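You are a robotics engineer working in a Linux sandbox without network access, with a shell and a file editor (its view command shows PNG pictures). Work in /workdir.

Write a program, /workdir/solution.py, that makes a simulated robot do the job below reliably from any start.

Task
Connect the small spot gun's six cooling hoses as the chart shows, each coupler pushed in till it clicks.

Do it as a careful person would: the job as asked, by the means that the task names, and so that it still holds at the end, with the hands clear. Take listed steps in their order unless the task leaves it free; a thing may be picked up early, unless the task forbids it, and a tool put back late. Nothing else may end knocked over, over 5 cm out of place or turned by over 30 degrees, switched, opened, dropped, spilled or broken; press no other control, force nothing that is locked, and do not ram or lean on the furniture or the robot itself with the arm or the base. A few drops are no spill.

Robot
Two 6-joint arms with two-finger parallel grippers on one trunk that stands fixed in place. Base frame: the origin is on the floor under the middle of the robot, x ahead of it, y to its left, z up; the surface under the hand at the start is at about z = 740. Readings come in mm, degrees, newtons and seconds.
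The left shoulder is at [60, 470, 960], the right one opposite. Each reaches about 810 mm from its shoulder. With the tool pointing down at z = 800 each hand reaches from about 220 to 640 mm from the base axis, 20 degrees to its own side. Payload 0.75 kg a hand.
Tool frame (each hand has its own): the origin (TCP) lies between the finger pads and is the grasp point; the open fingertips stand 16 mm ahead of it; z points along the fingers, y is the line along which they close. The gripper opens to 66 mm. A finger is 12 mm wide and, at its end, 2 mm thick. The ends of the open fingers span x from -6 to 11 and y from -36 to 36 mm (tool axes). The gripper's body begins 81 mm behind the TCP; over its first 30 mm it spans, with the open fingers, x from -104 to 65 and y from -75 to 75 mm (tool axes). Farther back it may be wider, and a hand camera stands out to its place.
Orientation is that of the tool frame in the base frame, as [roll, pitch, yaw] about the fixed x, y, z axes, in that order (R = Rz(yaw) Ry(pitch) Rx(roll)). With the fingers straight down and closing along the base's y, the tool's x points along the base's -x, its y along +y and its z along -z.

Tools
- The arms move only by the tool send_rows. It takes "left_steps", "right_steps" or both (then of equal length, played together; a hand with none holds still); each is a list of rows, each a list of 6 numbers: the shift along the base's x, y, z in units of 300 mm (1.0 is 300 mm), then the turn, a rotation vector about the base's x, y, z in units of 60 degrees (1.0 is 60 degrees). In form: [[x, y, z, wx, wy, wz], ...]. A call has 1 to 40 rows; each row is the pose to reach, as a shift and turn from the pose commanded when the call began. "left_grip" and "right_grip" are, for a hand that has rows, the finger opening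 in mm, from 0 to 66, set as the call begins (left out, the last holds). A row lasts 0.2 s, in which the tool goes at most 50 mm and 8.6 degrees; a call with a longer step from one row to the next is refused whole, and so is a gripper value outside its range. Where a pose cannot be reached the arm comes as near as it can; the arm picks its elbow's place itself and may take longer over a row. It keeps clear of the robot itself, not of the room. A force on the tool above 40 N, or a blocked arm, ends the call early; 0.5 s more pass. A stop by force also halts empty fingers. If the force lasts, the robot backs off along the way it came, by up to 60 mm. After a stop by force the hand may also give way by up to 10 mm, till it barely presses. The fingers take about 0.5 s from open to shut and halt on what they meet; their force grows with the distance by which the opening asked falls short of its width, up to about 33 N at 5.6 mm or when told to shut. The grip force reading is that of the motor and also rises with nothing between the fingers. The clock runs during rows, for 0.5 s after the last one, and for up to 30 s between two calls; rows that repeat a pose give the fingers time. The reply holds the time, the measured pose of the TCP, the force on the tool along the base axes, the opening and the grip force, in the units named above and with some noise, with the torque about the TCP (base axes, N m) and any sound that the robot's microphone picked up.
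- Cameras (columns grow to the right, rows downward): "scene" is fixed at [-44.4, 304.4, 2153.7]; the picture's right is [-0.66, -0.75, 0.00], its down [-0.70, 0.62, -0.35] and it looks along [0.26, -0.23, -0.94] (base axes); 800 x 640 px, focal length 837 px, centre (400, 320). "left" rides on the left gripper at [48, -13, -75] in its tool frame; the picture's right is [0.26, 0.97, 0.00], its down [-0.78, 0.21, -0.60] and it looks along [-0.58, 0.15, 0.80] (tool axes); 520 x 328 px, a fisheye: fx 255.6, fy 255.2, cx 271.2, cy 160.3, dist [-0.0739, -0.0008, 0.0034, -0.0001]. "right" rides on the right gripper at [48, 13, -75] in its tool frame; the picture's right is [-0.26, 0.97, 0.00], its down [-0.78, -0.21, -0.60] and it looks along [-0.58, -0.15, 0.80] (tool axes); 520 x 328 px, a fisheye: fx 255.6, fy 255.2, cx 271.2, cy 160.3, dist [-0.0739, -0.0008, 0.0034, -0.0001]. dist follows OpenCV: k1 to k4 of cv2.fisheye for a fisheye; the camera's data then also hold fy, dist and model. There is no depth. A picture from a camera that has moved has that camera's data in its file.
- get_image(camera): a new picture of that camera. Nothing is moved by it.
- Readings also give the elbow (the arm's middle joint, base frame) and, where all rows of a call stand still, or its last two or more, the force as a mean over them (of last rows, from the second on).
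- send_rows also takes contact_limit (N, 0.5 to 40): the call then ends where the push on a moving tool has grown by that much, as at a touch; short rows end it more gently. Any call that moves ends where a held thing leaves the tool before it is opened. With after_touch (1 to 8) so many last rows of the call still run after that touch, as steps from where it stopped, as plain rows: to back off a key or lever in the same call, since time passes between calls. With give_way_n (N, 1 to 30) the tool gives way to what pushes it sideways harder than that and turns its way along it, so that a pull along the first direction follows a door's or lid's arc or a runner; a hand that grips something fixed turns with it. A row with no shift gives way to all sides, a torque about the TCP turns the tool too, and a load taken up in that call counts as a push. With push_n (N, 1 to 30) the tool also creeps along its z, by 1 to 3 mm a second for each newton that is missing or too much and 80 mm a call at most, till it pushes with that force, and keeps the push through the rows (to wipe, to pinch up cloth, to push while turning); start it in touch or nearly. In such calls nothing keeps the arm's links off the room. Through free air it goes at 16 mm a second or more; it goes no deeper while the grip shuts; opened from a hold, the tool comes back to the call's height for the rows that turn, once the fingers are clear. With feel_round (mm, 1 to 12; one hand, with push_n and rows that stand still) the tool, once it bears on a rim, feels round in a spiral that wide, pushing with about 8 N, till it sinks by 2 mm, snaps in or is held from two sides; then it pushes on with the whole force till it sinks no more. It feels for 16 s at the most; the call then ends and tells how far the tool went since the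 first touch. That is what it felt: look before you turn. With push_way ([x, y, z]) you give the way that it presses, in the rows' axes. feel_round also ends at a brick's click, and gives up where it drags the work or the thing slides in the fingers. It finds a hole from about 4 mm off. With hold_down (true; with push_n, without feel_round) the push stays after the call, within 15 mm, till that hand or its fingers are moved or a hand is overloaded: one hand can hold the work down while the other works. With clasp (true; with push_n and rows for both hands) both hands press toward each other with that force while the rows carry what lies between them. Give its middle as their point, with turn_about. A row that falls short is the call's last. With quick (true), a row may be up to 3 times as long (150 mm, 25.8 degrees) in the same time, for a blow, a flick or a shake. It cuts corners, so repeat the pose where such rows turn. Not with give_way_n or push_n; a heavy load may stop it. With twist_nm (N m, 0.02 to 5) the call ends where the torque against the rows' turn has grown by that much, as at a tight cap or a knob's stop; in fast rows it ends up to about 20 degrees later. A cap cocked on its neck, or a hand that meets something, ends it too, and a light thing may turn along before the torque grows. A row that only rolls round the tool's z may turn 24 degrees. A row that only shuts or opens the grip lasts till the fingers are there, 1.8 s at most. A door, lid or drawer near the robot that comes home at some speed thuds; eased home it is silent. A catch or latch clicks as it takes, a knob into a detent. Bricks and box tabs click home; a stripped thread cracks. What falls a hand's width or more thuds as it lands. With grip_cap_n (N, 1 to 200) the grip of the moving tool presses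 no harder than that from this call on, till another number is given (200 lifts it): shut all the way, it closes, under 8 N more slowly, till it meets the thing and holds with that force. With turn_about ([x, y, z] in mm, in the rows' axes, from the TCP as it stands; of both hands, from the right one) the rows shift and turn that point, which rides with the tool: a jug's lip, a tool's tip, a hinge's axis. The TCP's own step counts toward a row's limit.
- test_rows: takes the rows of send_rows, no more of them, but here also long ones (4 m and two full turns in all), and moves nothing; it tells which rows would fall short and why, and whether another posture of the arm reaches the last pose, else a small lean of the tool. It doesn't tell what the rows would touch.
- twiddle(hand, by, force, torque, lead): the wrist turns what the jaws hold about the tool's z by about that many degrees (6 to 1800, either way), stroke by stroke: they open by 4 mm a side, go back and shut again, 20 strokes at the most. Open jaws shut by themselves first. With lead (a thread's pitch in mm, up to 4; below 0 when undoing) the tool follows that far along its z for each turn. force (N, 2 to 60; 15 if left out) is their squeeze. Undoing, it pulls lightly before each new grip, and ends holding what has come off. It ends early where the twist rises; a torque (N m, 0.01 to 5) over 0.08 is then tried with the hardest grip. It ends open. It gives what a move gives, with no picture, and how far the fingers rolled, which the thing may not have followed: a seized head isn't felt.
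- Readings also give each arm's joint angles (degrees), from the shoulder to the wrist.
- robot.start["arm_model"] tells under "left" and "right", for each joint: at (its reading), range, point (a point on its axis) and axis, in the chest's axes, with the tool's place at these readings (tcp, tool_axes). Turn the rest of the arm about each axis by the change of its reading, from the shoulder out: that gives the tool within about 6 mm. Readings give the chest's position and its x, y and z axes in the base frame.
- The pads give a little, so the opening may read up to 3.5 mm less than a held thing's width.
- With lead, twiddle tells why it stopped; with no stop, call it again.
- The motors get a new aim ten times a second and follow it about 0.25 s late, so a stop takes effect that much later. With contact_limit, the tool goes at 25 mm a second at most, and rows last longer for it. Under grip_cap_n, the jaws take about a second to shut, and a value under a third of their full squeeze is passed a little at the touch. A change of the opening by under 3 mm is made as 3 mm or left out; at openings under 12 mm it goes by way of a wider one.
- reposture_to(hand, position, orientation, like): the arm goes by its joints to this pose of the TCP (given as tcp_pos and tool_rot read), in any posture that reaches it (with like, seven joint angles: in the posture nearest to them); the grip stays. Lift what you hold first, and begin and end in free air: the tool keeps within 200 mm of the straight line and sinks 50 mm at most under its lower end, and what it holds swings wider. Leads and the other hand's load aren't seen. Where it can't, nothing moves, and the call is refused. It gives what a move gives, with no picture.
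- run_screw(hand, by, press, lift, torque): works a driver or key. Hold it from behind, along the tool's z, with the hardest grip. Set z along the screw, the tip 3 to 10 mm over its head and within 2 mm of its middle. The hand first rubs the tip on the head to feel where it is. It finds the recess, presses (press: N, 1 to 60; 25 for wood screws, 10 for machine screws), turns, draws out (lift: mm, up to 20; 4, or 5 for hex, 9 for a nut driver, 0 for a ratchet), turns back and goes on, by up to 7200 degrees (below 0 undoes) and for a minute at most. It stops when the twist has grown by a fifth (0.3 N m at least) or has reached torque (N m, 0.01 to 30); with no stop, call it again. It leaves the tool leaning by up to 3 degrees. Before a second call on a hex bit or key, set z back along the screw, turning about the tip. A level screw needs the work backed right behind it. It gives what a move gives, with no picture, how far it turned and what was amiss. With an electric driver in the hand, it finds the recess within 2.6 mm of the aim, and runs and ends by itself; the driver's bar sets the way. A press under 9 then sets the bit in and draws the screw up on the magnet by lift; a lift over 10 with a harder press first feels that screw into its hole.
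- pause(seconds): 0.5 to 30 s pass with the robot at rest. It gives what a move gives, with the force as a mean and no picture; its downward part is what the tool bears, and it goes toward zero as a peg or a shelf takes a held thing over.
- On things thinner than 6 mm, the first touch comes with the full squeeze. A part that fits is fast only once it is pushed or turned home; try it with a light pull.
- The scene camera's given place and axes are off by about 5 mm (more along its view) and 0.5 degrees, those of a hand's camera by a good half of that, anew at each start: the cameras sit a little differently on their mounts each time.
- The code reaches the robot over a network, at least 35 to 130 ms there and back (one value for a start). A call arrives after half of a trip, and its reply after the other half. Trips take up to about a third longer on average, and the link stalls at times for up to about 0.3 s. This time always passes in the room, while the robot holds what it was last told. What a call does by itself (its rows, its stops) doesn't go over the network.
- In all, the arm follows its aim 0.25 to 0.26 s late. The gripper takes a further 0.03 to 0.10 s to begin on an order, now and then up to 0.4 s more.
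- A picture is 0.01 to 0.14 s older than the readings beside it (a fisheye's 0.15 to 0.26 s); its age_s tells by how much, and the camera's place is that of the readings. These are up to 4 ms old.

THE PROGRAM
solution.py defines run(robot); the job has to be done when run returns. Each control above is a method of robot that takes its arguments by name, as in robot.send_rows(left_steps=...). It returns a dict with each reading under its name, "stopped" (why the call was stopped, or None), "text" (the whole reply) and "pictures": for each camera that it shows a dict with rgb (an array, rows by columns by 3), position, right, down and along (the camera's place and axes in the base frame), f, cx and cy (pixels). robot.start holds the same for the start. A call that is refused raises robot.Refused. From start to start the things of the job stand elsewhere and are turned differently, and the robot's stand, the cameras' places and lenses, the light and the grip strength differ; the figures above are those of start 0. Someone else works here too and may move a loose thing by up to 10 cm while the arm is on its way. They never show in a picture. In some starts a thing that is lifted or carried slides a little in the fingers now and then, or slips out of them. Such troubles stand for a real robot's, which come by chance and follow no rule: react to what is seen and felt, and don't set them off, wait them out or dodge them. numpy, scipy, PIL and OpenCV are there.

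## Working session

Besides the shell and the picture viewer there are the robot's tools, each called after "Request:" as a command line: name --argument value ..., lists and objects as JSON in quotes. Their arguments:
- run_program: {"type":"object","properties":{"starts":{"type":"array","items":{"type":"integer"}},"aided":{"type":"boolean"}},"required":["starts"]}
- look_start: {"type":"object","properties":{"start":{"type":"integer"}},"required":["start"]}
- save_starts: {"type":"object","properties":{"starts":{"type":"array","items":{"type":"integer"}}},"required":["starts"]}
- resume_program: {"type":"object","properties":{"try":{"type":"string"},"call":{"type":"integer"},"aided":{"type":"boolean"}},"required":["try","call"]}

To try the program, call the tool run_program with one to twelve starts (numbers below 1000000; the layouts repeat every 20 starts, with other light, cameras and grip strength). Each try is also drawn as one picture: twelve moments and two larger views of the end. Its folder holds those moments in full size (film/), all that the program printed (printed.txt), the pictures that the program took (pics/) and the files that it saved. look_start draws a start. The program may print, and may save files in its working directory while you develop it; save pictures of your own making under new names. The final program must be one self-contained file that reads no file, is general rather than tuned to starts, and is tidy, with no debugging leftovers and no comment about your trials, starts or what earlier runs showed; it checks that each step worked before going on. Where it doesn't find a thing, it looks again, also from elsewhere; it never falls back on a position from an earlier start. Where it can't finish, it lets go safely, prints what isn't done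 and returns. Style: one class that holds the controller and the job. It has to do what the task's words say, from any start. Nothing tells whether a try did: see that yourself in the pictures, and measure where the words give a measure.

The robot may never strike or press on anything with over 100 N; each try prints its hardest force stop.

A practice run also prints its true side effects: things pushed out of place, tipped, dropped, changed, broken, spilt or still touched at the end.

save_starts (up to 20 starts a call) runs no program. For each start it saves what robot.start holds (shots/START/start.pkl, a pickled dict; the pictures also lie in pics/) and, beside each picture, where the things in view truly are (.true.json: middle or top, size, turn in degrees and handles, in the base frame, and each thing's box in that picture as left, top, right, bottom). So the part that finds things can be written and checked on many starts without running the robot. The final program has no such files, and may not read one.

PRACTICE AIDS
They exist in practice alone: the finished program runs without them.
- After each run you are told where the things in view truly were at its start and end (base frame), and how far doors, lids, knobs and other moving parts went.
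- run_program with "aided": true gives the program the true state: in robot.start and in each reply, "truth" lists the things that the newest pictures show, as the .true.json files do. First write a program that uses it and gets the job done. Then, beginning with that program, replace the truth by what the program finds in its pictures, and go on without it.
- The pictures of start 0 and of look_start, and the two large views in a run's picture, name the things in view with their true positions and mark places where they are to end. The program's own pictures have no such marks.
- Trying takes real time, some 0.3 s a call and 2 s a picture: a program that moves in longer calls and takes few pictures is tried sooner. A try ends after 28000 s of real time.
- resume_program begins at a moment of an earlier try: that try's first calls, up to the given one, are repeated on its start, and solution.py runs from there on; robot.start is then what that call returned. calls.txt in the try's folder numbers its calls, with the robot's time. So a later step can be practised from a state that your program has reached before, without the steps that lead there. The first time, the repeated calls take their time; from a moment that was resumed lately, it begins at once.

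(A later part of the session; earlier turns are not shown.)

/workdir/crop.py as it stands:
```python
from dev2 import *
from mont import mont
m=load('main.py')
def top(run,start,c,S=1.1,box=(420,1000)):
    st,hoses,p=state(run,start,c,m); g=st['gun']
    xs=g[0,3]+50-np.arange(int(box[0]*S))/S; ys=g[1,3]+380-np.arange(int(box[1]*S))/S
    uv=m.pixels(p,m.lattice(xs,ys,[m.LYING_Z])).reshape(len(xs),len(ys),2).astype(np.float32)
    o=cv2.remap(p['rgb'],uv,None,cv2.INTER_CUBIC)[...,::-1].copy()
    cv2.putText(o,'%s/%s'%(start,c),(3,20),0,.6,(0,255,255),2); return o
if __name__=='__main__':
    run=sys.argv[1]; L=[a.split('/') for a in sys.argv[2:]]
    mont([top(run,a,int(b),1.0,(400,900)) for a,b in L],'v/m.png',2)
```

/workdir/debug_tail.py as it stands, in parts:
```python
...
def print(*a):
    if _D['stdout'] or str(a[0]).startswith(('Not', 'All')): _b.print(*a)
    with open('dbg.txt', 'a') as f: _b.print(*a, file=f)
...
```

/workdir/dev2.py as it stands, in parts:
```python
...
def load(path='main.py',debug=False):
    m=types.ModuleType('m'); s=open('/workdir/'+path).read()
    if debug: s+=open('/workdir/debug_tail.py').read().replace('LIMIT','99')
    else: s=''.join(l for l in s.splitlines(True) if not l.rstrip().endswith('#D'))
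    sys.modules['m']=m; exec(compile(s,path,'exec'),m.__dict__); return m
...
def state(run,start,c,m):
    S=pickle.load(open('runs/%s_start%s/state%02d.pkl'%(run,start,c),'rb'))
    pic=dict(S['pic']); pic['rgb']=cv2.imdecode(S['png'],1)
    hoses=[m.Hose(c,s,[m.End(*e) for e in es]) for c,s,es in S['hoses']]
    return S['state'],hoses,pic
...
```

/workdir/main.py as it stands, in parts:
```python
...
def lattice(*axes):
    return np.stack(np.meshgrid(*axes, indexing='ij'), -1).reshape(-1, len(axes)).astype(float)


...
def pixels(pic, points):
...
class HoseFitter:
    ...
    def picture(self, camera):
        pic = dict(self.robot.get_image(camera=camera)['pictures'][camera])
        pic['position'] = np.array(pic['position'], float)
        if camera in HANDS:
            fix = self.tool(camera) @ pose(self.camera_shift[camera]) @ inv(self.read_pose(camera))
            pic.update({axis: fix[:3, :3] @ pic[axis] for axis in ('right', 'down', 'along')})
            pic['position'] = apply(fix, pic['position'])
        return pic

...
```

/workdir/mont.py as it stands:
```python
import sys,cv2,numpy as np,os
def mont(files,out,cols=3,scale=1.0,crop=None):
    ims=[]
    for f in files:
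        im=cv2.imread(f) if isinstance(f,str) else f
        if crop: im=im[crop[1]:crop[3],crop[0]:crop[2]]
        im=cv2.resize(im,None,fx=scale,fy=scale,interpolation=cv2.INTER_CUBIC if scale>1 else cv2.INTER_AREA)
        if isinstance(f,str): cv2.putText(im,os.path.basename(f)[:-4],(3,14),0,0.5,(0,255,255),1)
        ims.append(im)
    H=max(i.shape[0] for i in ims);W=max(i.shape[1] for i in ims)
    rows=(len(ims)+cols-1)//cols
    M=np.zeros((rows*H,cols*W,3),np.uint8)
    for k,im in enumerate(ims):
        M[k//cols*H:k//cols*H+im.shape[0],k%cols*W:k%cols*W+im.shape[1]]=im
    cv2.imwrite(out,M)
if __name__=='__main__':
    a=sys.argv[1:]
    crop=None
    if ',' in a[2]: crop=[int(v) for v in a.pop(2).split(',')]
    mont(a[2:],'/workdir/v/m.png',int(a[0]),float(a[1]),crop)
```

View /workdir/v/m.png

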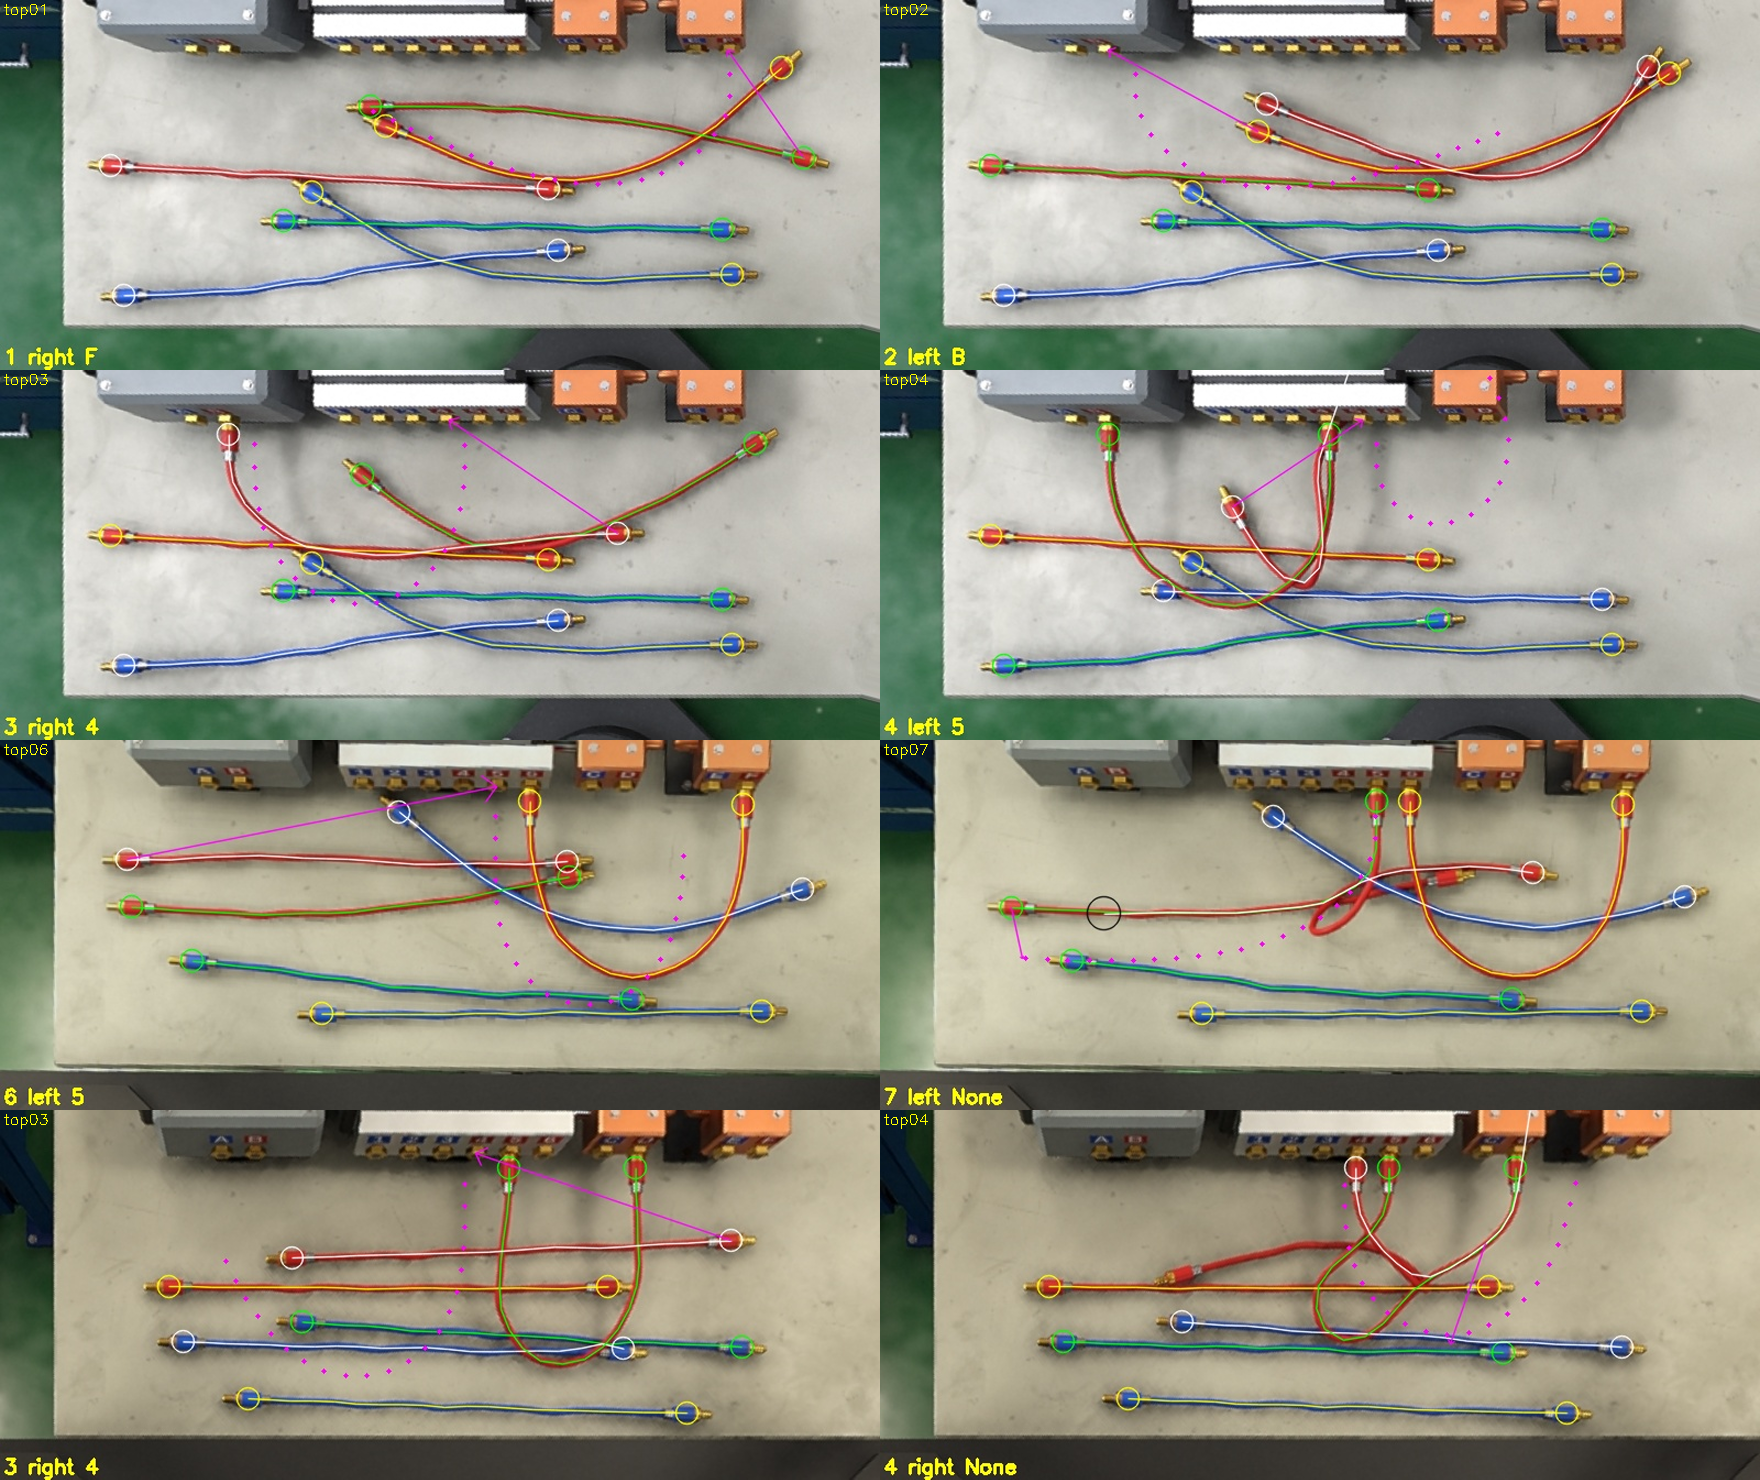

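```bash
cd /workdir && python3 crop.py 022 5/5 5/6 5/7 5/9 5/20 5/21 5/24 5/35; ls runs/022_start5/film; cat runs/022_start5/printed.txt | tail -20
```

```text
00_0s.png
01_76s.png
02_126s.png
03_225s.png
04_350s.png
05_445s.png
06_544s.png
07_645s.png
08_796s.png
09_922s.png
10_974s.png
11_1017s.png
cycle limit
```

View /workdir/v/m.png

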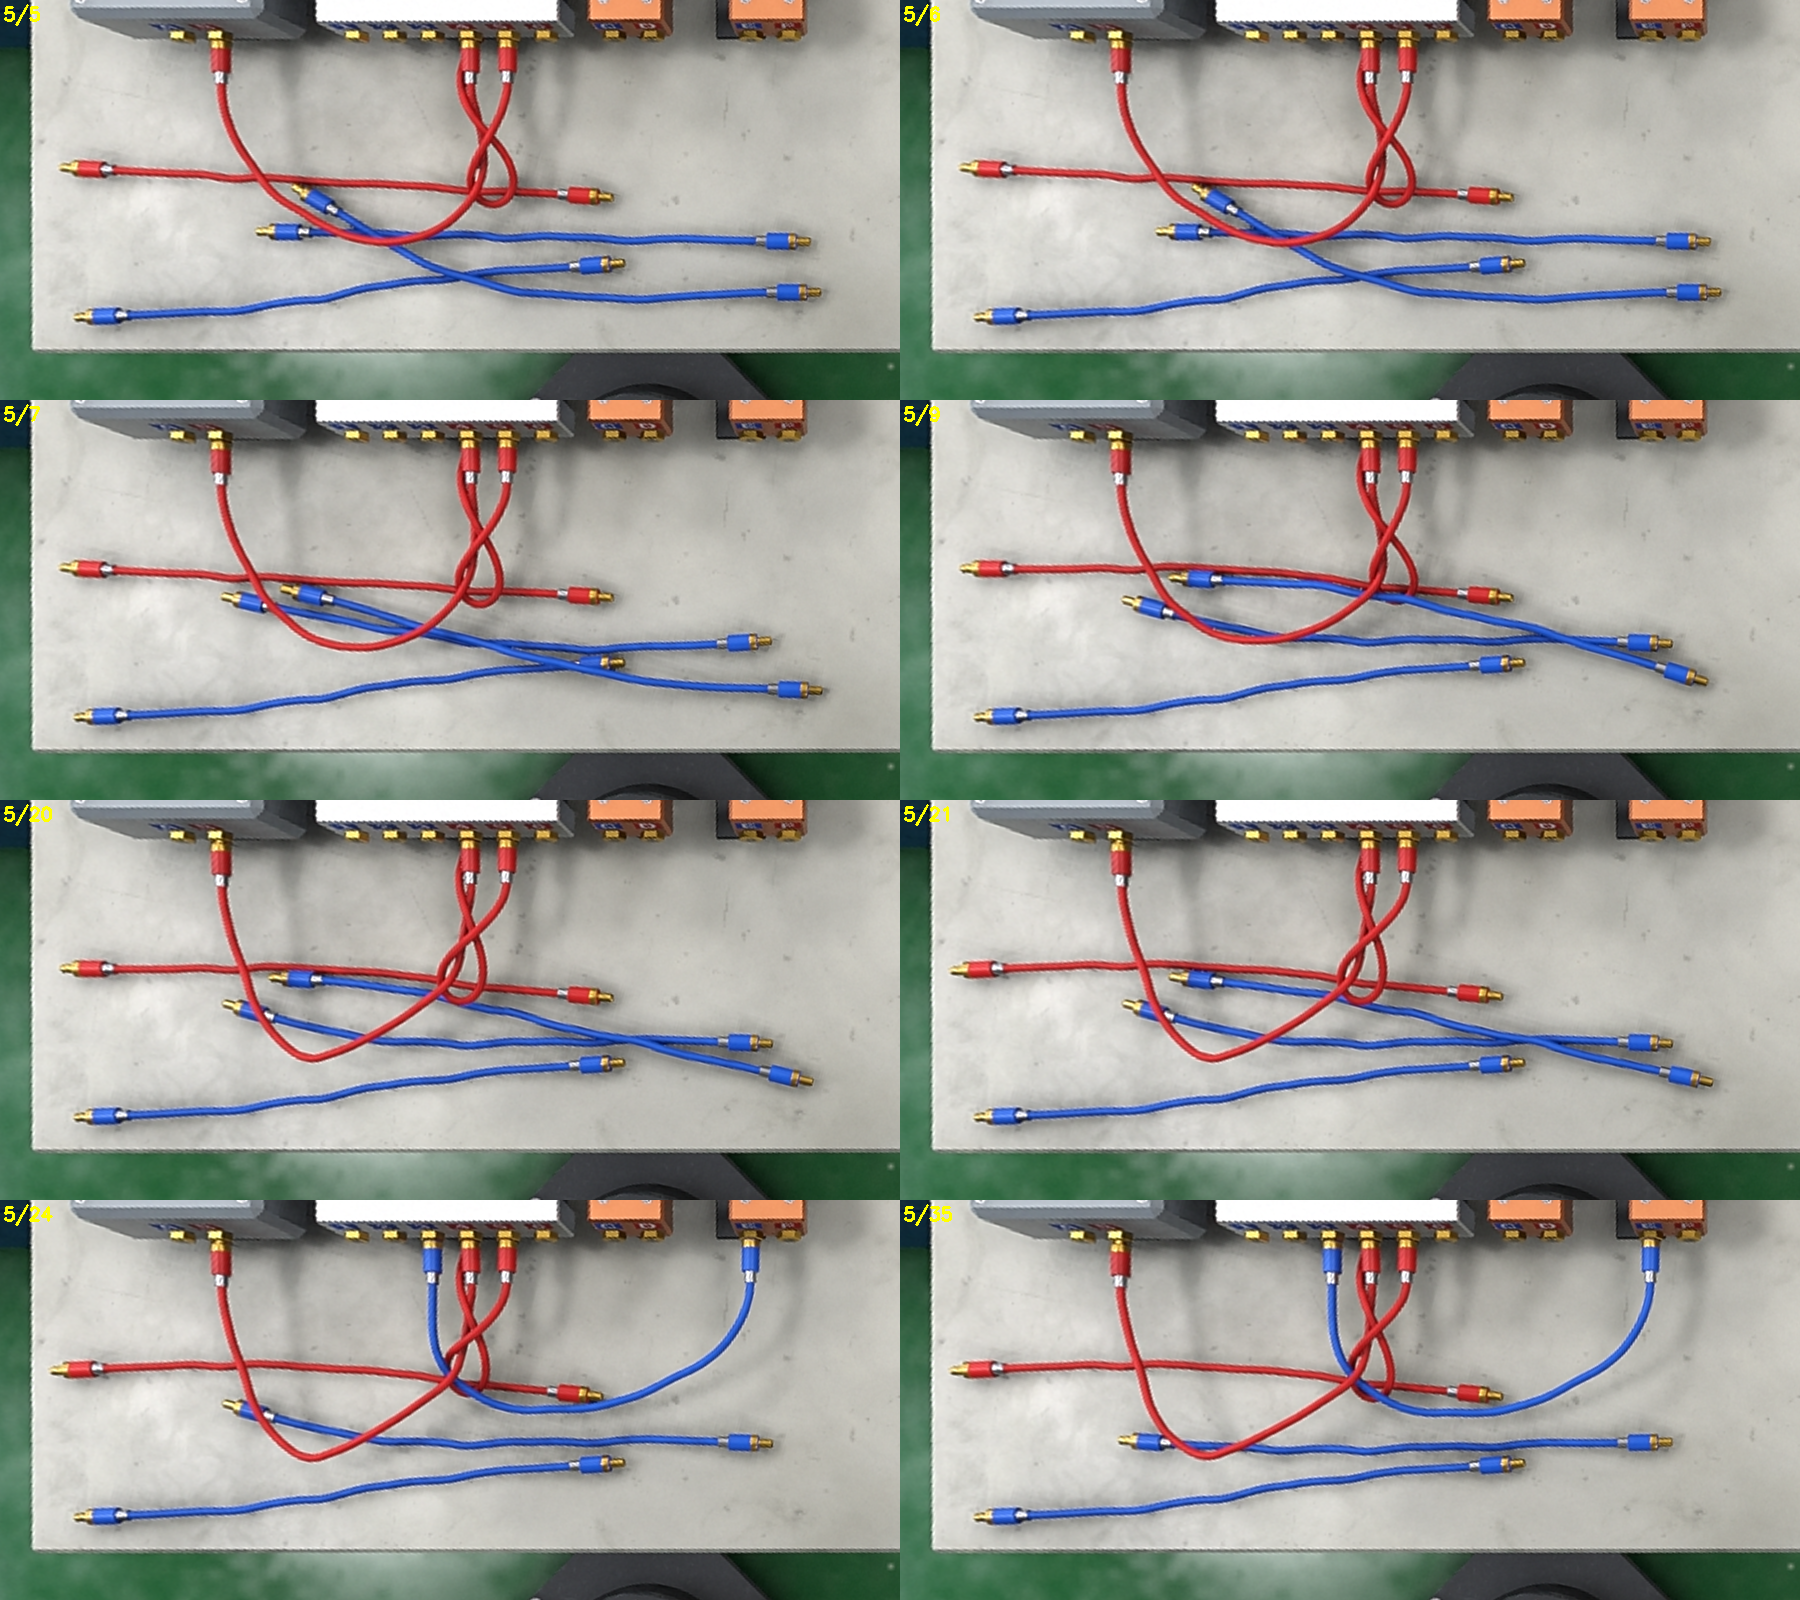

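```bash
cd /workdir && python3 - <<'EOF'
from crop import *
ims=[top('022',5,c,3.0,(300,620))[:,900:] for c in (3,4,5,20)]
ims+=[cv2.resize(cv2.imread(f),None,fx=.92,fy=.92) for f in sorted(glob.glob('runs/022_start5/f04_*'))[1:3]]
mont(ims,'v/m.png',2,.8)
EOF
```

```text
(no output)
```

View /workdir/v/m.png

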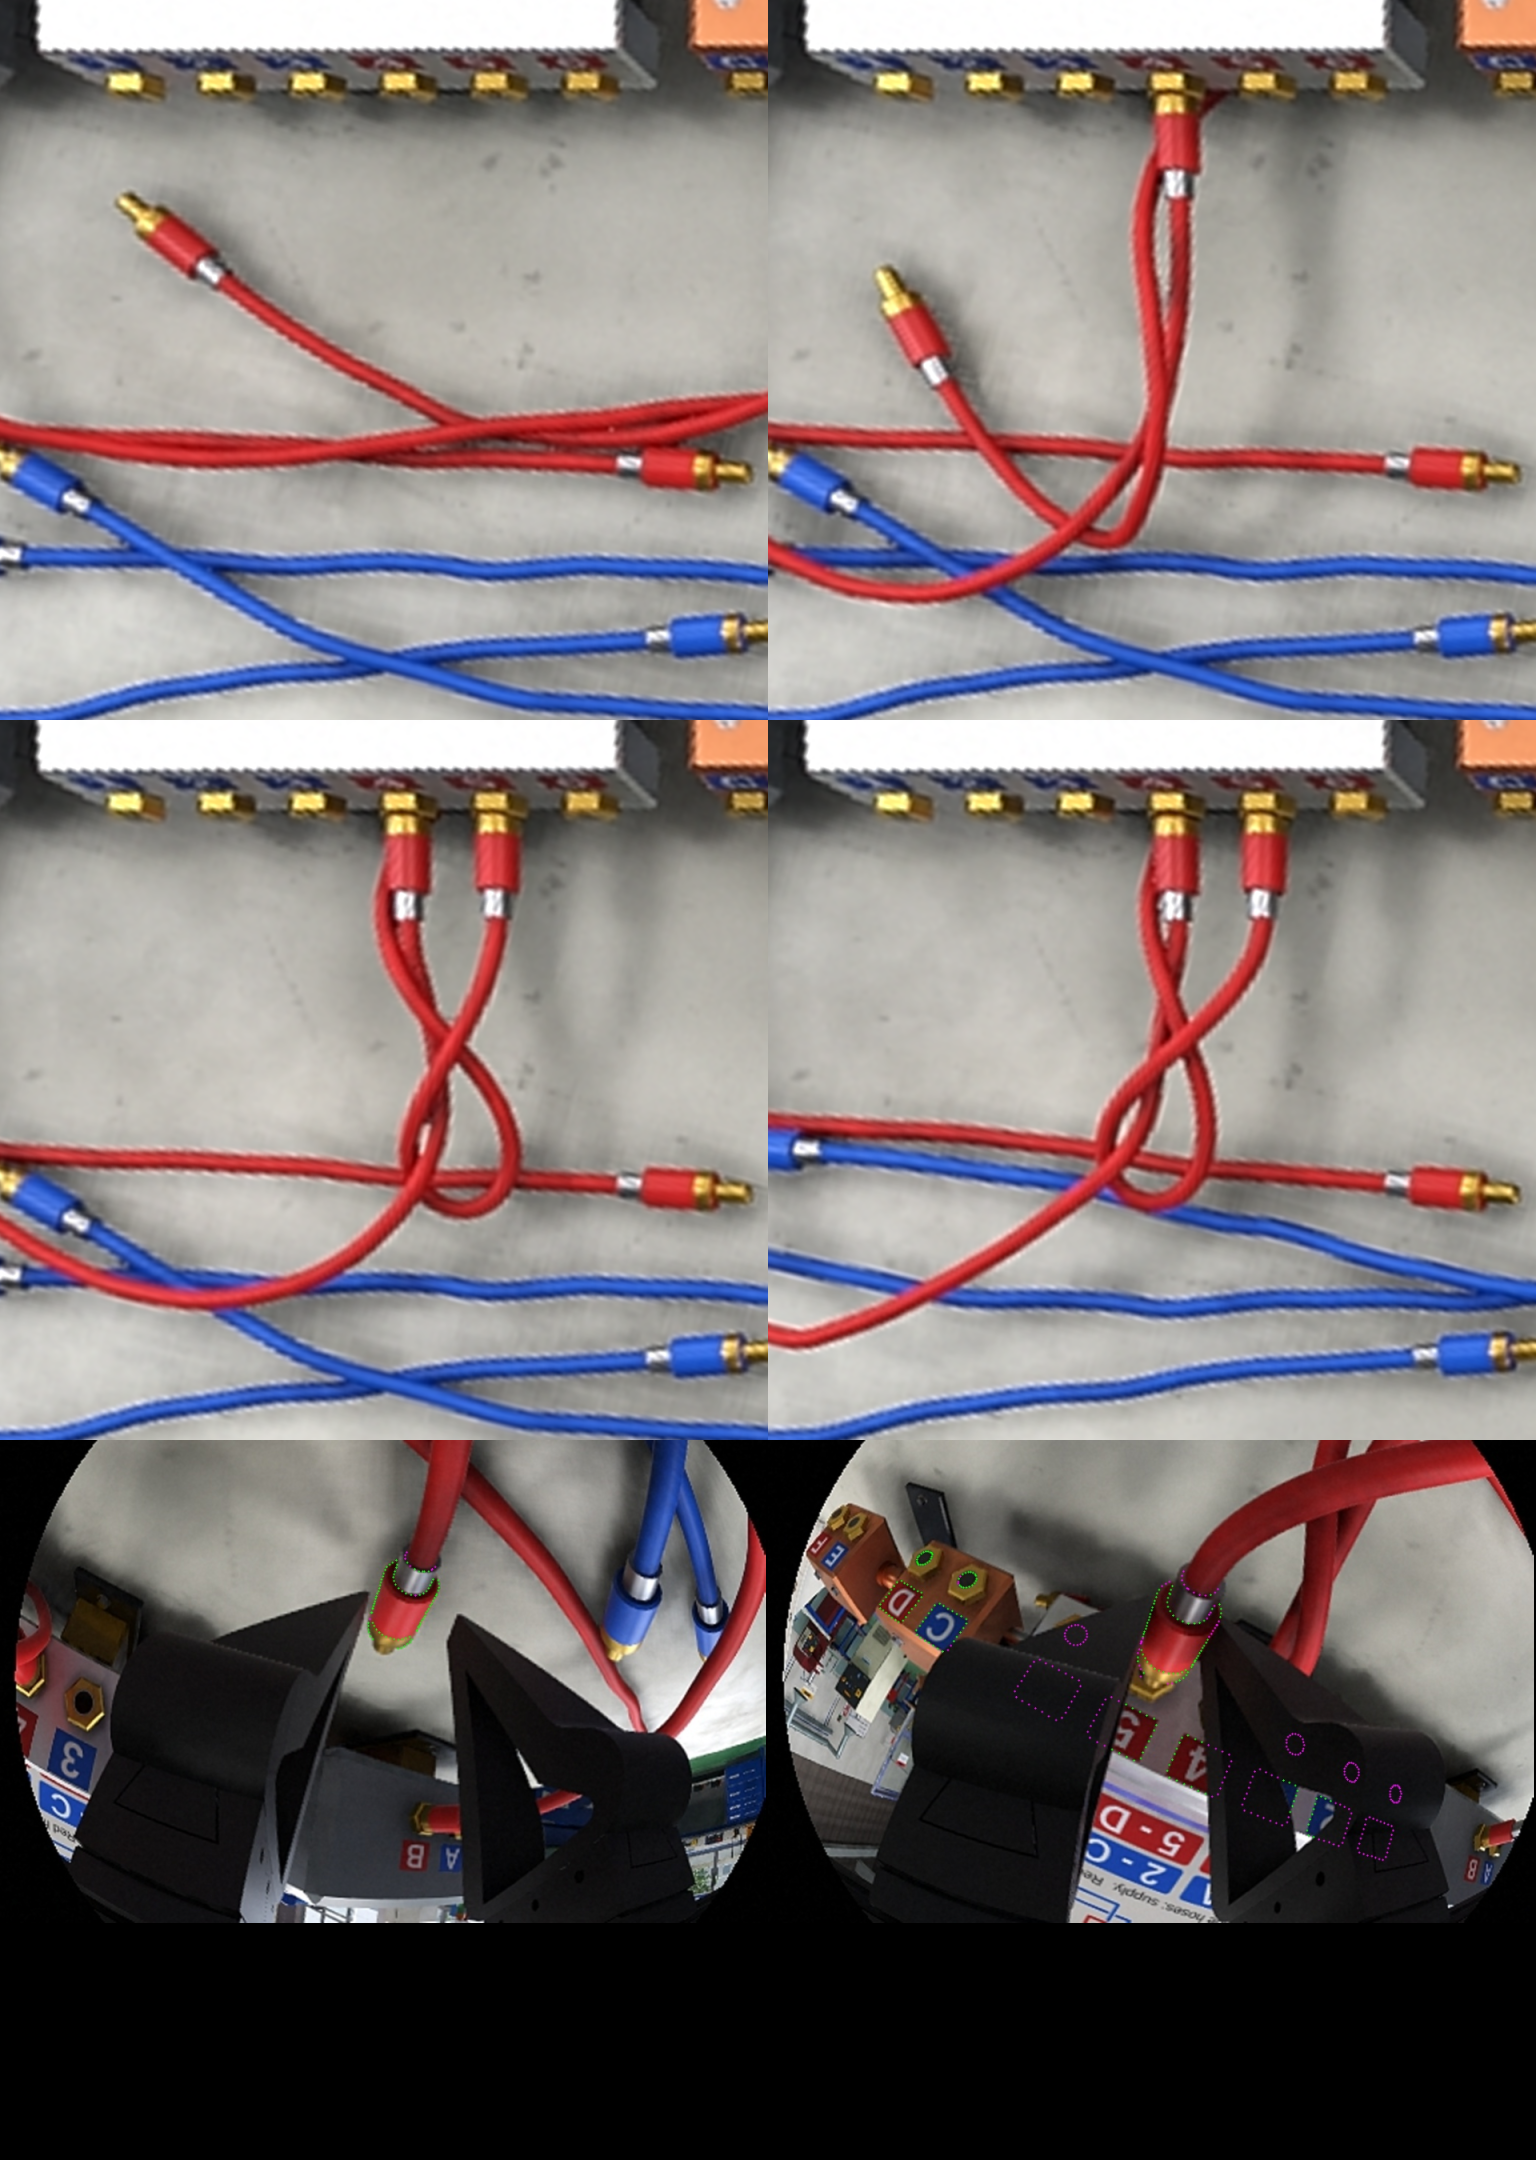

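```bash
cd /workdir && show(){ awk -v c="$2" '/^== /{p=($2==c)} p' runs/022_start$1/dbg.txt | grep -v -E ' tip \[|press| at \[|option|  red' | cut -c1-230; }; for c in 5 6 9 14 18 19; do show 8 $c; done; python3 - <<'EOF'
from crop import *
ims=[cv2.imread('runs/022_start8/top%02d.jpg'%c) for c in (4,5,14,18)]
ims+=[cv2.resize(cv2.imread(sorted(glob.glob('runs/022_start8/f%02d_*'%c))[k]),None,fx=.77,fy=.77) for c,k in ((5,0),(14,0),(18,0),(18,2))]
mont([i for i in ims[:4]],'v/a.png',2);mont(ims[4:],'v/b.png',2);a,b=cv2.imread('v/a.png'),cv2.imread('v/b.png');cv2.imwrite('v/m.png',np.vstack([a,b[:,:a.shape[1]]]))
EOF
```

```text
== 5 t=224 real=399 -97 left blue (468,254) yaw 113 end tilt 12 lean -10 -> 3 0
  hover: reg [-11.9 -14.2  -1.3] 0.81 fit [ -9.8 -15.9  -4.3] [-0.1  0.4 -7. ] 0.4
  near: fit [ -9.8 -15.8  -2.9] [-0.1  0.7 -8.5] 0.24
  FAILED
  blue [-79, -61, -60, -59] [[((320, 415), 0.9), ((338, -81), 0.9)], [((286, 243), 0.89), ((288, -252), 0.83)], ['E', ((468, 254), 0.82)]]
== 6 t=246 real=427 -74 left blue (468,254) yaw 113 end tilt 20 lean -10 -> 3 0
  hover: reg [-13.9 -12.2  -1.3] 0.73 fit [-11.8 -10.8   1. ] [ 0.   1.1 -6.8] 0.26
  FAILED
  blue [-79, -61, -60, -59] [[((320, 415), 0.9), ((338, -81), 0.9)], [((286, 243), 0.89), ((288, -252), 0.84)], ['E', ((468, 254), 0.82)]]
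== 9 t=319 real=525 -85 left blue (502,246) yaw 96 end tilt 20 lean -20 -> 3 0
  hover: reg [-11.7 -19.2   1.3] 0.79 fit [ -8.7 -19.7   0.1] [ -0.    2.3 -13.3] 0.39
  near: fit [ -9.4 -19.6   0.6] [  0.    2.4 -12.8] 0.21
  FAILED
  blue [-77, -62, -58, -58] [[((320, 415), 0.89), ((338, -81), 0.9)], [((288, -252), 0.84), ((286, 243), 0.89)], ['E', ((502, 246), 0.75)]]
== 14 t=448 real=756 -98 left blue (448,226) yaw 110 end tilt 28 lean -10 -> 3 0
  hover: reg [-11.2 -17.7   3.2] 0.34 fit [ -9.3 -18.8  -0.7] [-0.   0.7 -5.2] 0.23
  FAILED
   !! 462.6 left ['oint 2 at its end (1 is at the shoulder); short by 20.0 mm and 0.0 degrees)']
  blue [-82, -63, -62, -62] [[((320, 415), 0.9), ((338, -81), 0.9)], [((286, 243), 0.89), ((288, -252), 0.84)], ['E', ((448, 226), 0.8)]]
== 18 t=546 real=907 -68 left blue (449,188) yaw 74 end tilt 20 lean -20 -> 3 0
  hover: reg [ -7.2 -19.7   3.2] 0.86 fit [ -8.3 -20.7  -1.7] [-0.1  8.1 -1.7] 0.48
  near: fit [-14.2 -16.6  -2.2] [ 0.3 11.6  4. ] 0.49
  width 15.6 31.0
  FAILED
  blue [-76, -58, -56, -56] [[((320, 415), 0.9), ((338, -81), 0.89)], [((286, 243), 0.89), ((288, -252), 0.84)], ['E', ((458, 188), 0.82)]]
== 19 t=592 real=1040 -37 left blue (458,188) yaw 72 end tilt 12 lean -10 -> 3 0
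  hover: reg [ -8.7 -16.1   0.5] 0.93 fit [ -8.3 -19.8  -1.7] [-0.1 11.4 -1.9] 0.61
  near: fit [ -9.  -20.9   0.6] [ 0.  12.6 -1.4] 0.71
  width 15.6 30.6
  FAILED
  blue [-58, -39, -38, -38] [[((320, 415), 0.9), ((338, -81), 0.89)], [((286, 243), 0.89), ((288, -252), 0.84)], ['E', ((458, 192), 0.0)]]
```

View /workdir/v/m.png

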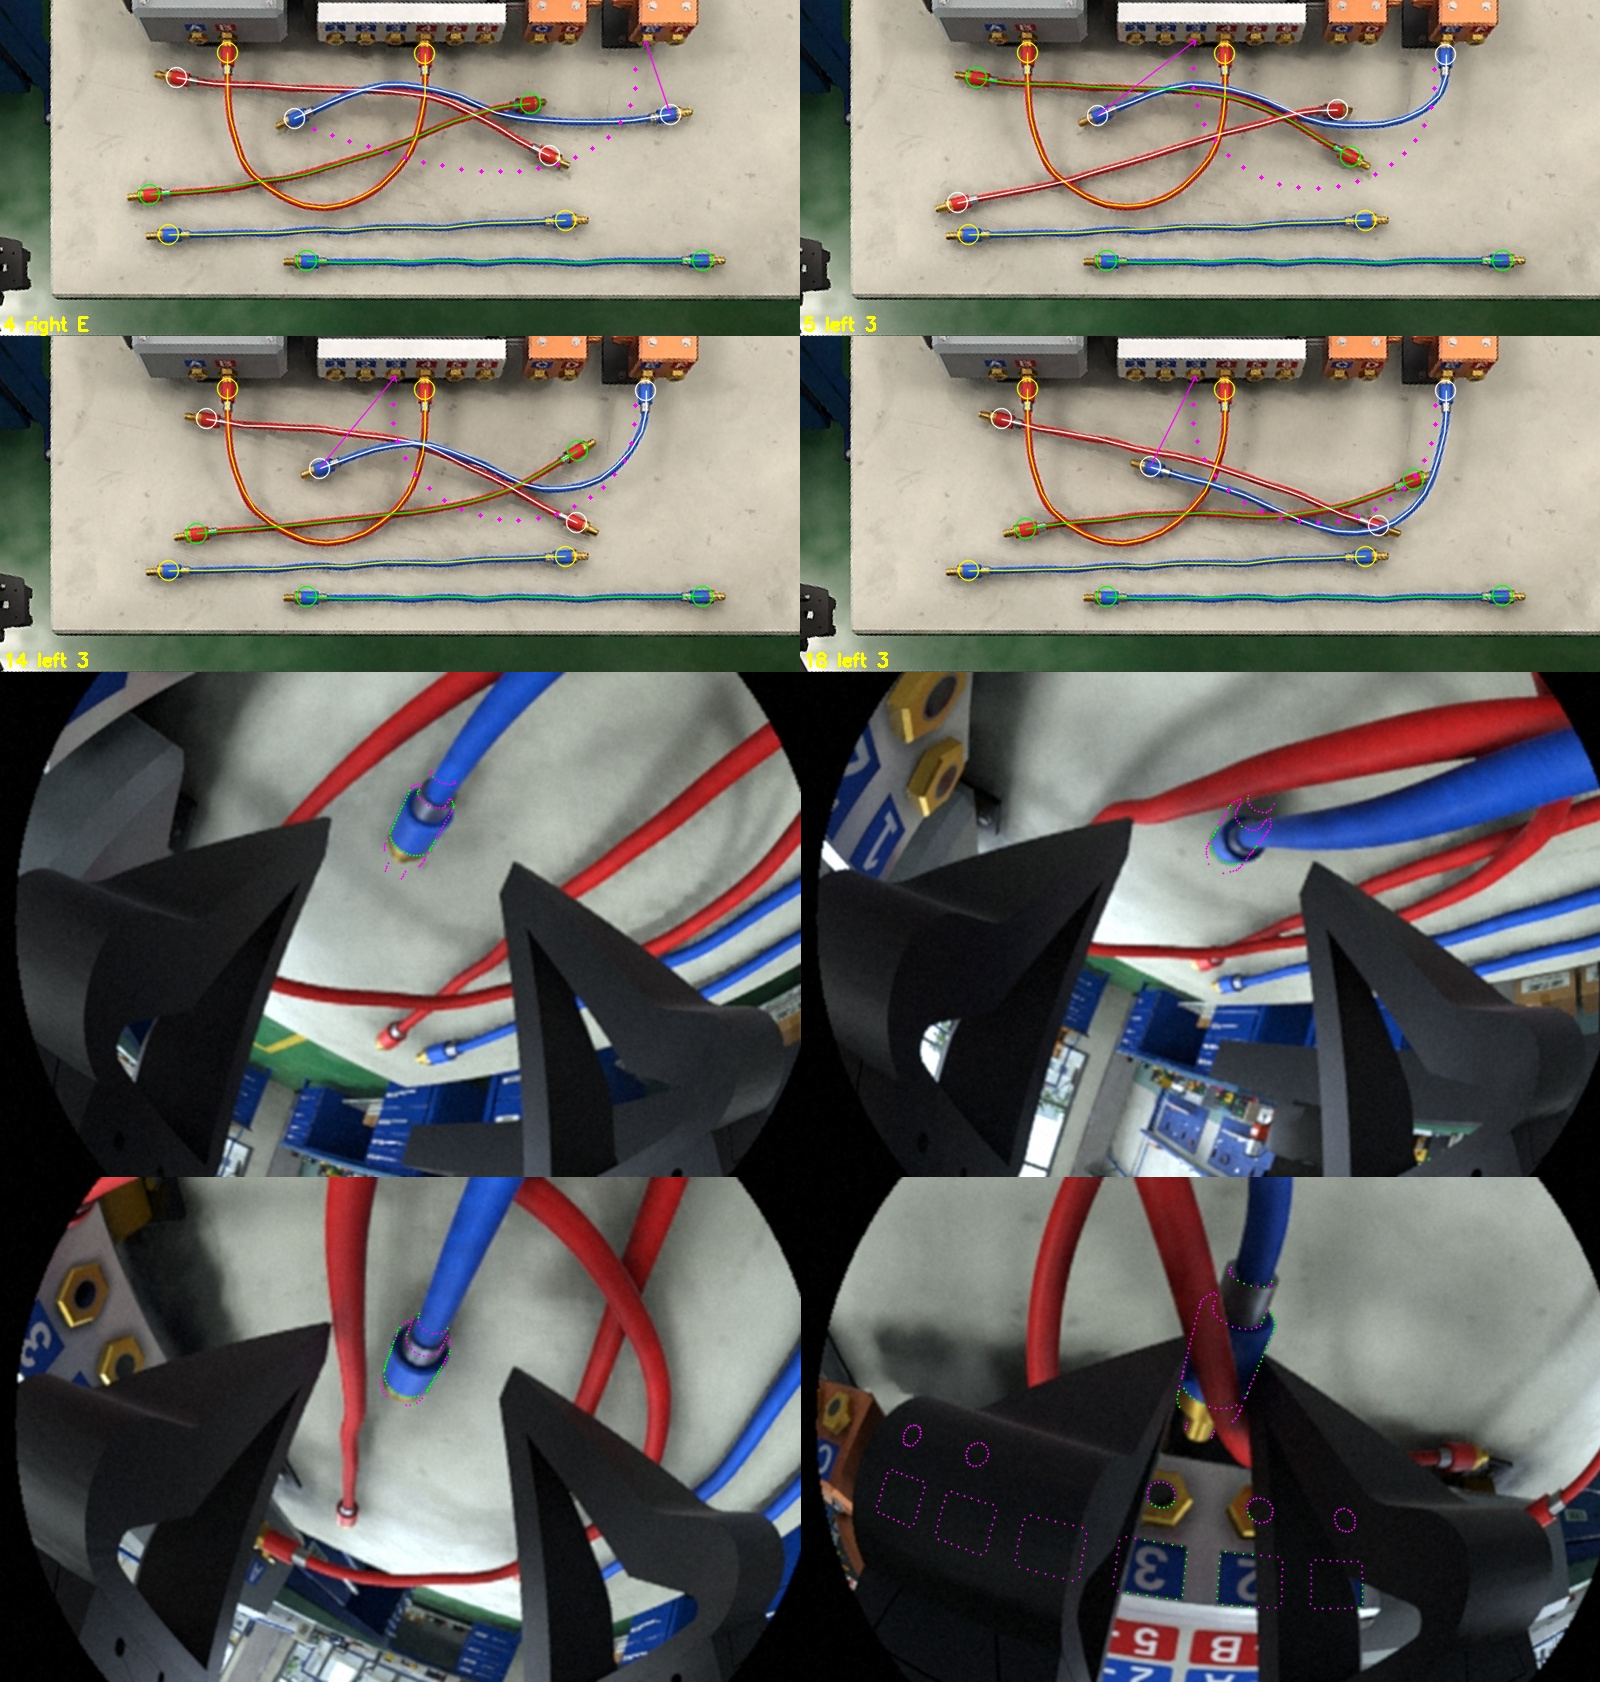

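```bash
cd /workdir && grep -n "^== [3-6] " runs/022_start5/dbg.txt | cut -c1-100; awk '$2>240 && $2<275' runs/022_start5/calls.txt | head -30; cat sol_dev.py | tail -30; python3 - <<'EOF'
from dev2 import *
m=load()
st,h,p=state('022',5,5,m); print({k:v for k,v in st.items() if k in('gun','gun_offset','plugged','camera_shift','offset')}); print(st.keys())
EOF
```

```text
76:== 3 t=141 real=209 -78 right red (417,-142) yaw -88 end tilt 28 lean 20 -> 4 24
102:== 4 t=192 real=315 119 left red (446,160) yaw 30 end tilt 28 lean 0 -> 5 -16
131:== 5 t=237 real=399 3 left red (442,285) yaw 28 hose tilt 20 lean 12 -> ~ (374,296) yaw 73
143:== 6 t=257 real=428 11 left red (357,198) yaw 63 hose tilt 20 lean -12 -> ~ (318,169) yaw 95
157 247.9 s send_rows
158 247.9 s get_image
159 249.4 s send_rows
160 249.4 s get_image
161 250.5 s send_rows
162 251.9 s send_rows
163 256.6 s send_rows
164 256.7 s get_image
165 267.8 s send_rows
166 267.9 s get_image
167 269.3 s send_rows
168 269.4 s get_image
169 270.6 s send_rows
170 271.5 s send_rows
171 272.5 s send_rows
172 273.5 s send_rows
    if colour == 'red': _top(s, None)
def _top(s, plan):
    S = .8; x1 = s.gun[0, 3] + 70; y1 = s.gun[1, 3] + 420; p = s.scene; c = p['position']
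    xs = x1 - np.arange(int(420 * S)) / S; ys = y1 - np.arange(int(1000 * S)) / S
    o = sample(p['rgb'], pixels(p, lattice(xs, ys, [LYING_Z]))).reshape(len(xs), len(ys), 3)[..., ::-1].copy()
    def uv(P):
        P = np.atleast_2d(P); P = c + (P - c) * ((LYING_Z - c[2]) / (P[:, 2] - c[2]))[:, None]
        return np.column_stack([(y1 - P[:, 1]) * S, (x1 - P[:, 0]) * S])
    for k, h in enumerate(s.hoses):
        col = [(0, 255, 255), (0, 255, 0), (255, 255, 255)][k % 3]
        cv2.polylines(o, [(uv(h.path) * 16).astype(np.int32)], False, col, 1, cv2.LINE_AA, 4)
        for e in h.ends: cv2.circle(o, tuple(uv(e.pose[:3, 3])[0].astype(int).tolist()), 10, col, 1, cv2.LINE_AA)
    lab = '%d' % (_D['cycle'] + 1)
    if plan:
        a = uv(plan.grasp.thing[:3, 3])[0].astype(int).tolist()
        b = uv((socket_pose(s.gun, plan.socket) if plan.socket else plan.goal)[:3, 3])[0].astype(int).tolist()
        cv2.arrowedLine(o, a, b, (255, 0, 255), 1, cv2.LINE_AA, tipLength=.05); lab += ' %s %s' % (plan.grasp.hand, plan.socket)
    cv2.putText(o, lab, (3, 18), 0, .6, (0, 255, 255), 2)
    cv2.imwrite('top%02d.jpg' % (_D['cycle'] + 1), o)
    _pickle.dump(dict(log=_D['log'], state={k: v for k, v in s.__dict__.items() if k not in ('robot', 'reading', 'scene', 'hoses', 'picture')}), open('log.pkl', 'wb'))
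    _pickle.dump(dict(state={k: v for k, v in s.__dict__.items() if k not in ('robot', 'reading', 'scene', 'hoses', 'picture', 'gun_balls')}, t=s.reading['t']), open('state%02d.pkl' % (_D['cycle'] + 1), 'wb'))
def DEBUG_PLAN(s, plan):
    _top(s, plan); _D['cycle'] += 1
    g = plan and plan.grasp
    print('== %d t=%.0f real=%.0f' % (_D['cycle'], s.reading['t'], _time.time() - _D['t0']), plan and (round(plan.cost), g.hand, g.colour, g.thing[:2, 3], 'yaw', round(bearing(g.thing[:3, 0])), 'behind', g.behind, 'tilt', round(np.degrees(np.arccos(-g.held[2, 2]))), 'gc', round(g.cost), '->', plan.socket, int(plan.goal) if plan.socket else plan.goal[:2, 3]))
    if _D['cycle'] > _D['limit']: raise _Done
class _Done(Exception): pass
def run(robot):
    try: HoseFitter(robot).run()
    except _Done: pass
{'camera_shift': {'left': array([ 2.50542011, -2.70140735, -3.35908877]), 'right': array([0.97771752, 1.83785958, 3.36096789])}, 'offset': {'left': array([ 0.11156514,  2.82433119, -3.91008675]), 'right': array([ 4.116599  , -3.36585628, -2.1029744 ])}, 'gun_offset': {'left': array([2.66773966, 2.98787094, 1.24824443]), 'right': array([ 1.68177822,  2.32345619, -0.05237239])}, 'gun': array([[1.000000e+00, 6.123234e-17, 6.123234e-17, 5.325000e+02],
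       [0.000000e+00, 1.000000e+00, 0.000000e+00, 1.395000e+02],
       [0.000000e+00, 0.000000e+00, 1.000000e+00, 8.020000e+02],
       [0.000000e+00, 0.000000e+00, 0.000000e+00, 1.000000e+00]]), 'plugged': ['B', '4', '5']}
dict_keys(['shoulder', 'command', 'side', 'skew', 'camera_shift', 'offset', 'gun_offset', 'gun_skew', 'gun', 'plugged', 'clicked', 'snapped', 'failures', 'shifts', 'rng'])
```

```bash
cd /workdir && ls shots | tr '\n' ' '; python3 - <<'EOF'
from crop import *
ims=[]
for s in range(20):
    p=pickle.load(open('shots/%d/start.pkl'%s,'rb'))['pictures']['scene']; p=dict(p); p['position']=np.array(p['position'])
    S=.55; xs=560-np.arange(int(400*S))/S; ys=520-np.arange(int(960*S))/S
    uv=m.pixels(p,m.lattice(xs,ys,[m.LYING_Z])).reshape(len(xs),len(ys),2).astype(np.float32)
    o=cv2.remap(p['rgb'],uv,None,cv2.INTER_CUBIC)[...,::-1].copy(); cv2.putText(o,str(s),(3,20),0,.6,(0,255,255),2); ims.append(o)
mont(ims,'v/m.png',3)
EOF
```

```text
0 1 10 11 12 13 14 15 16 17 18 19 2 3 4 5 6 7 8 9 
```

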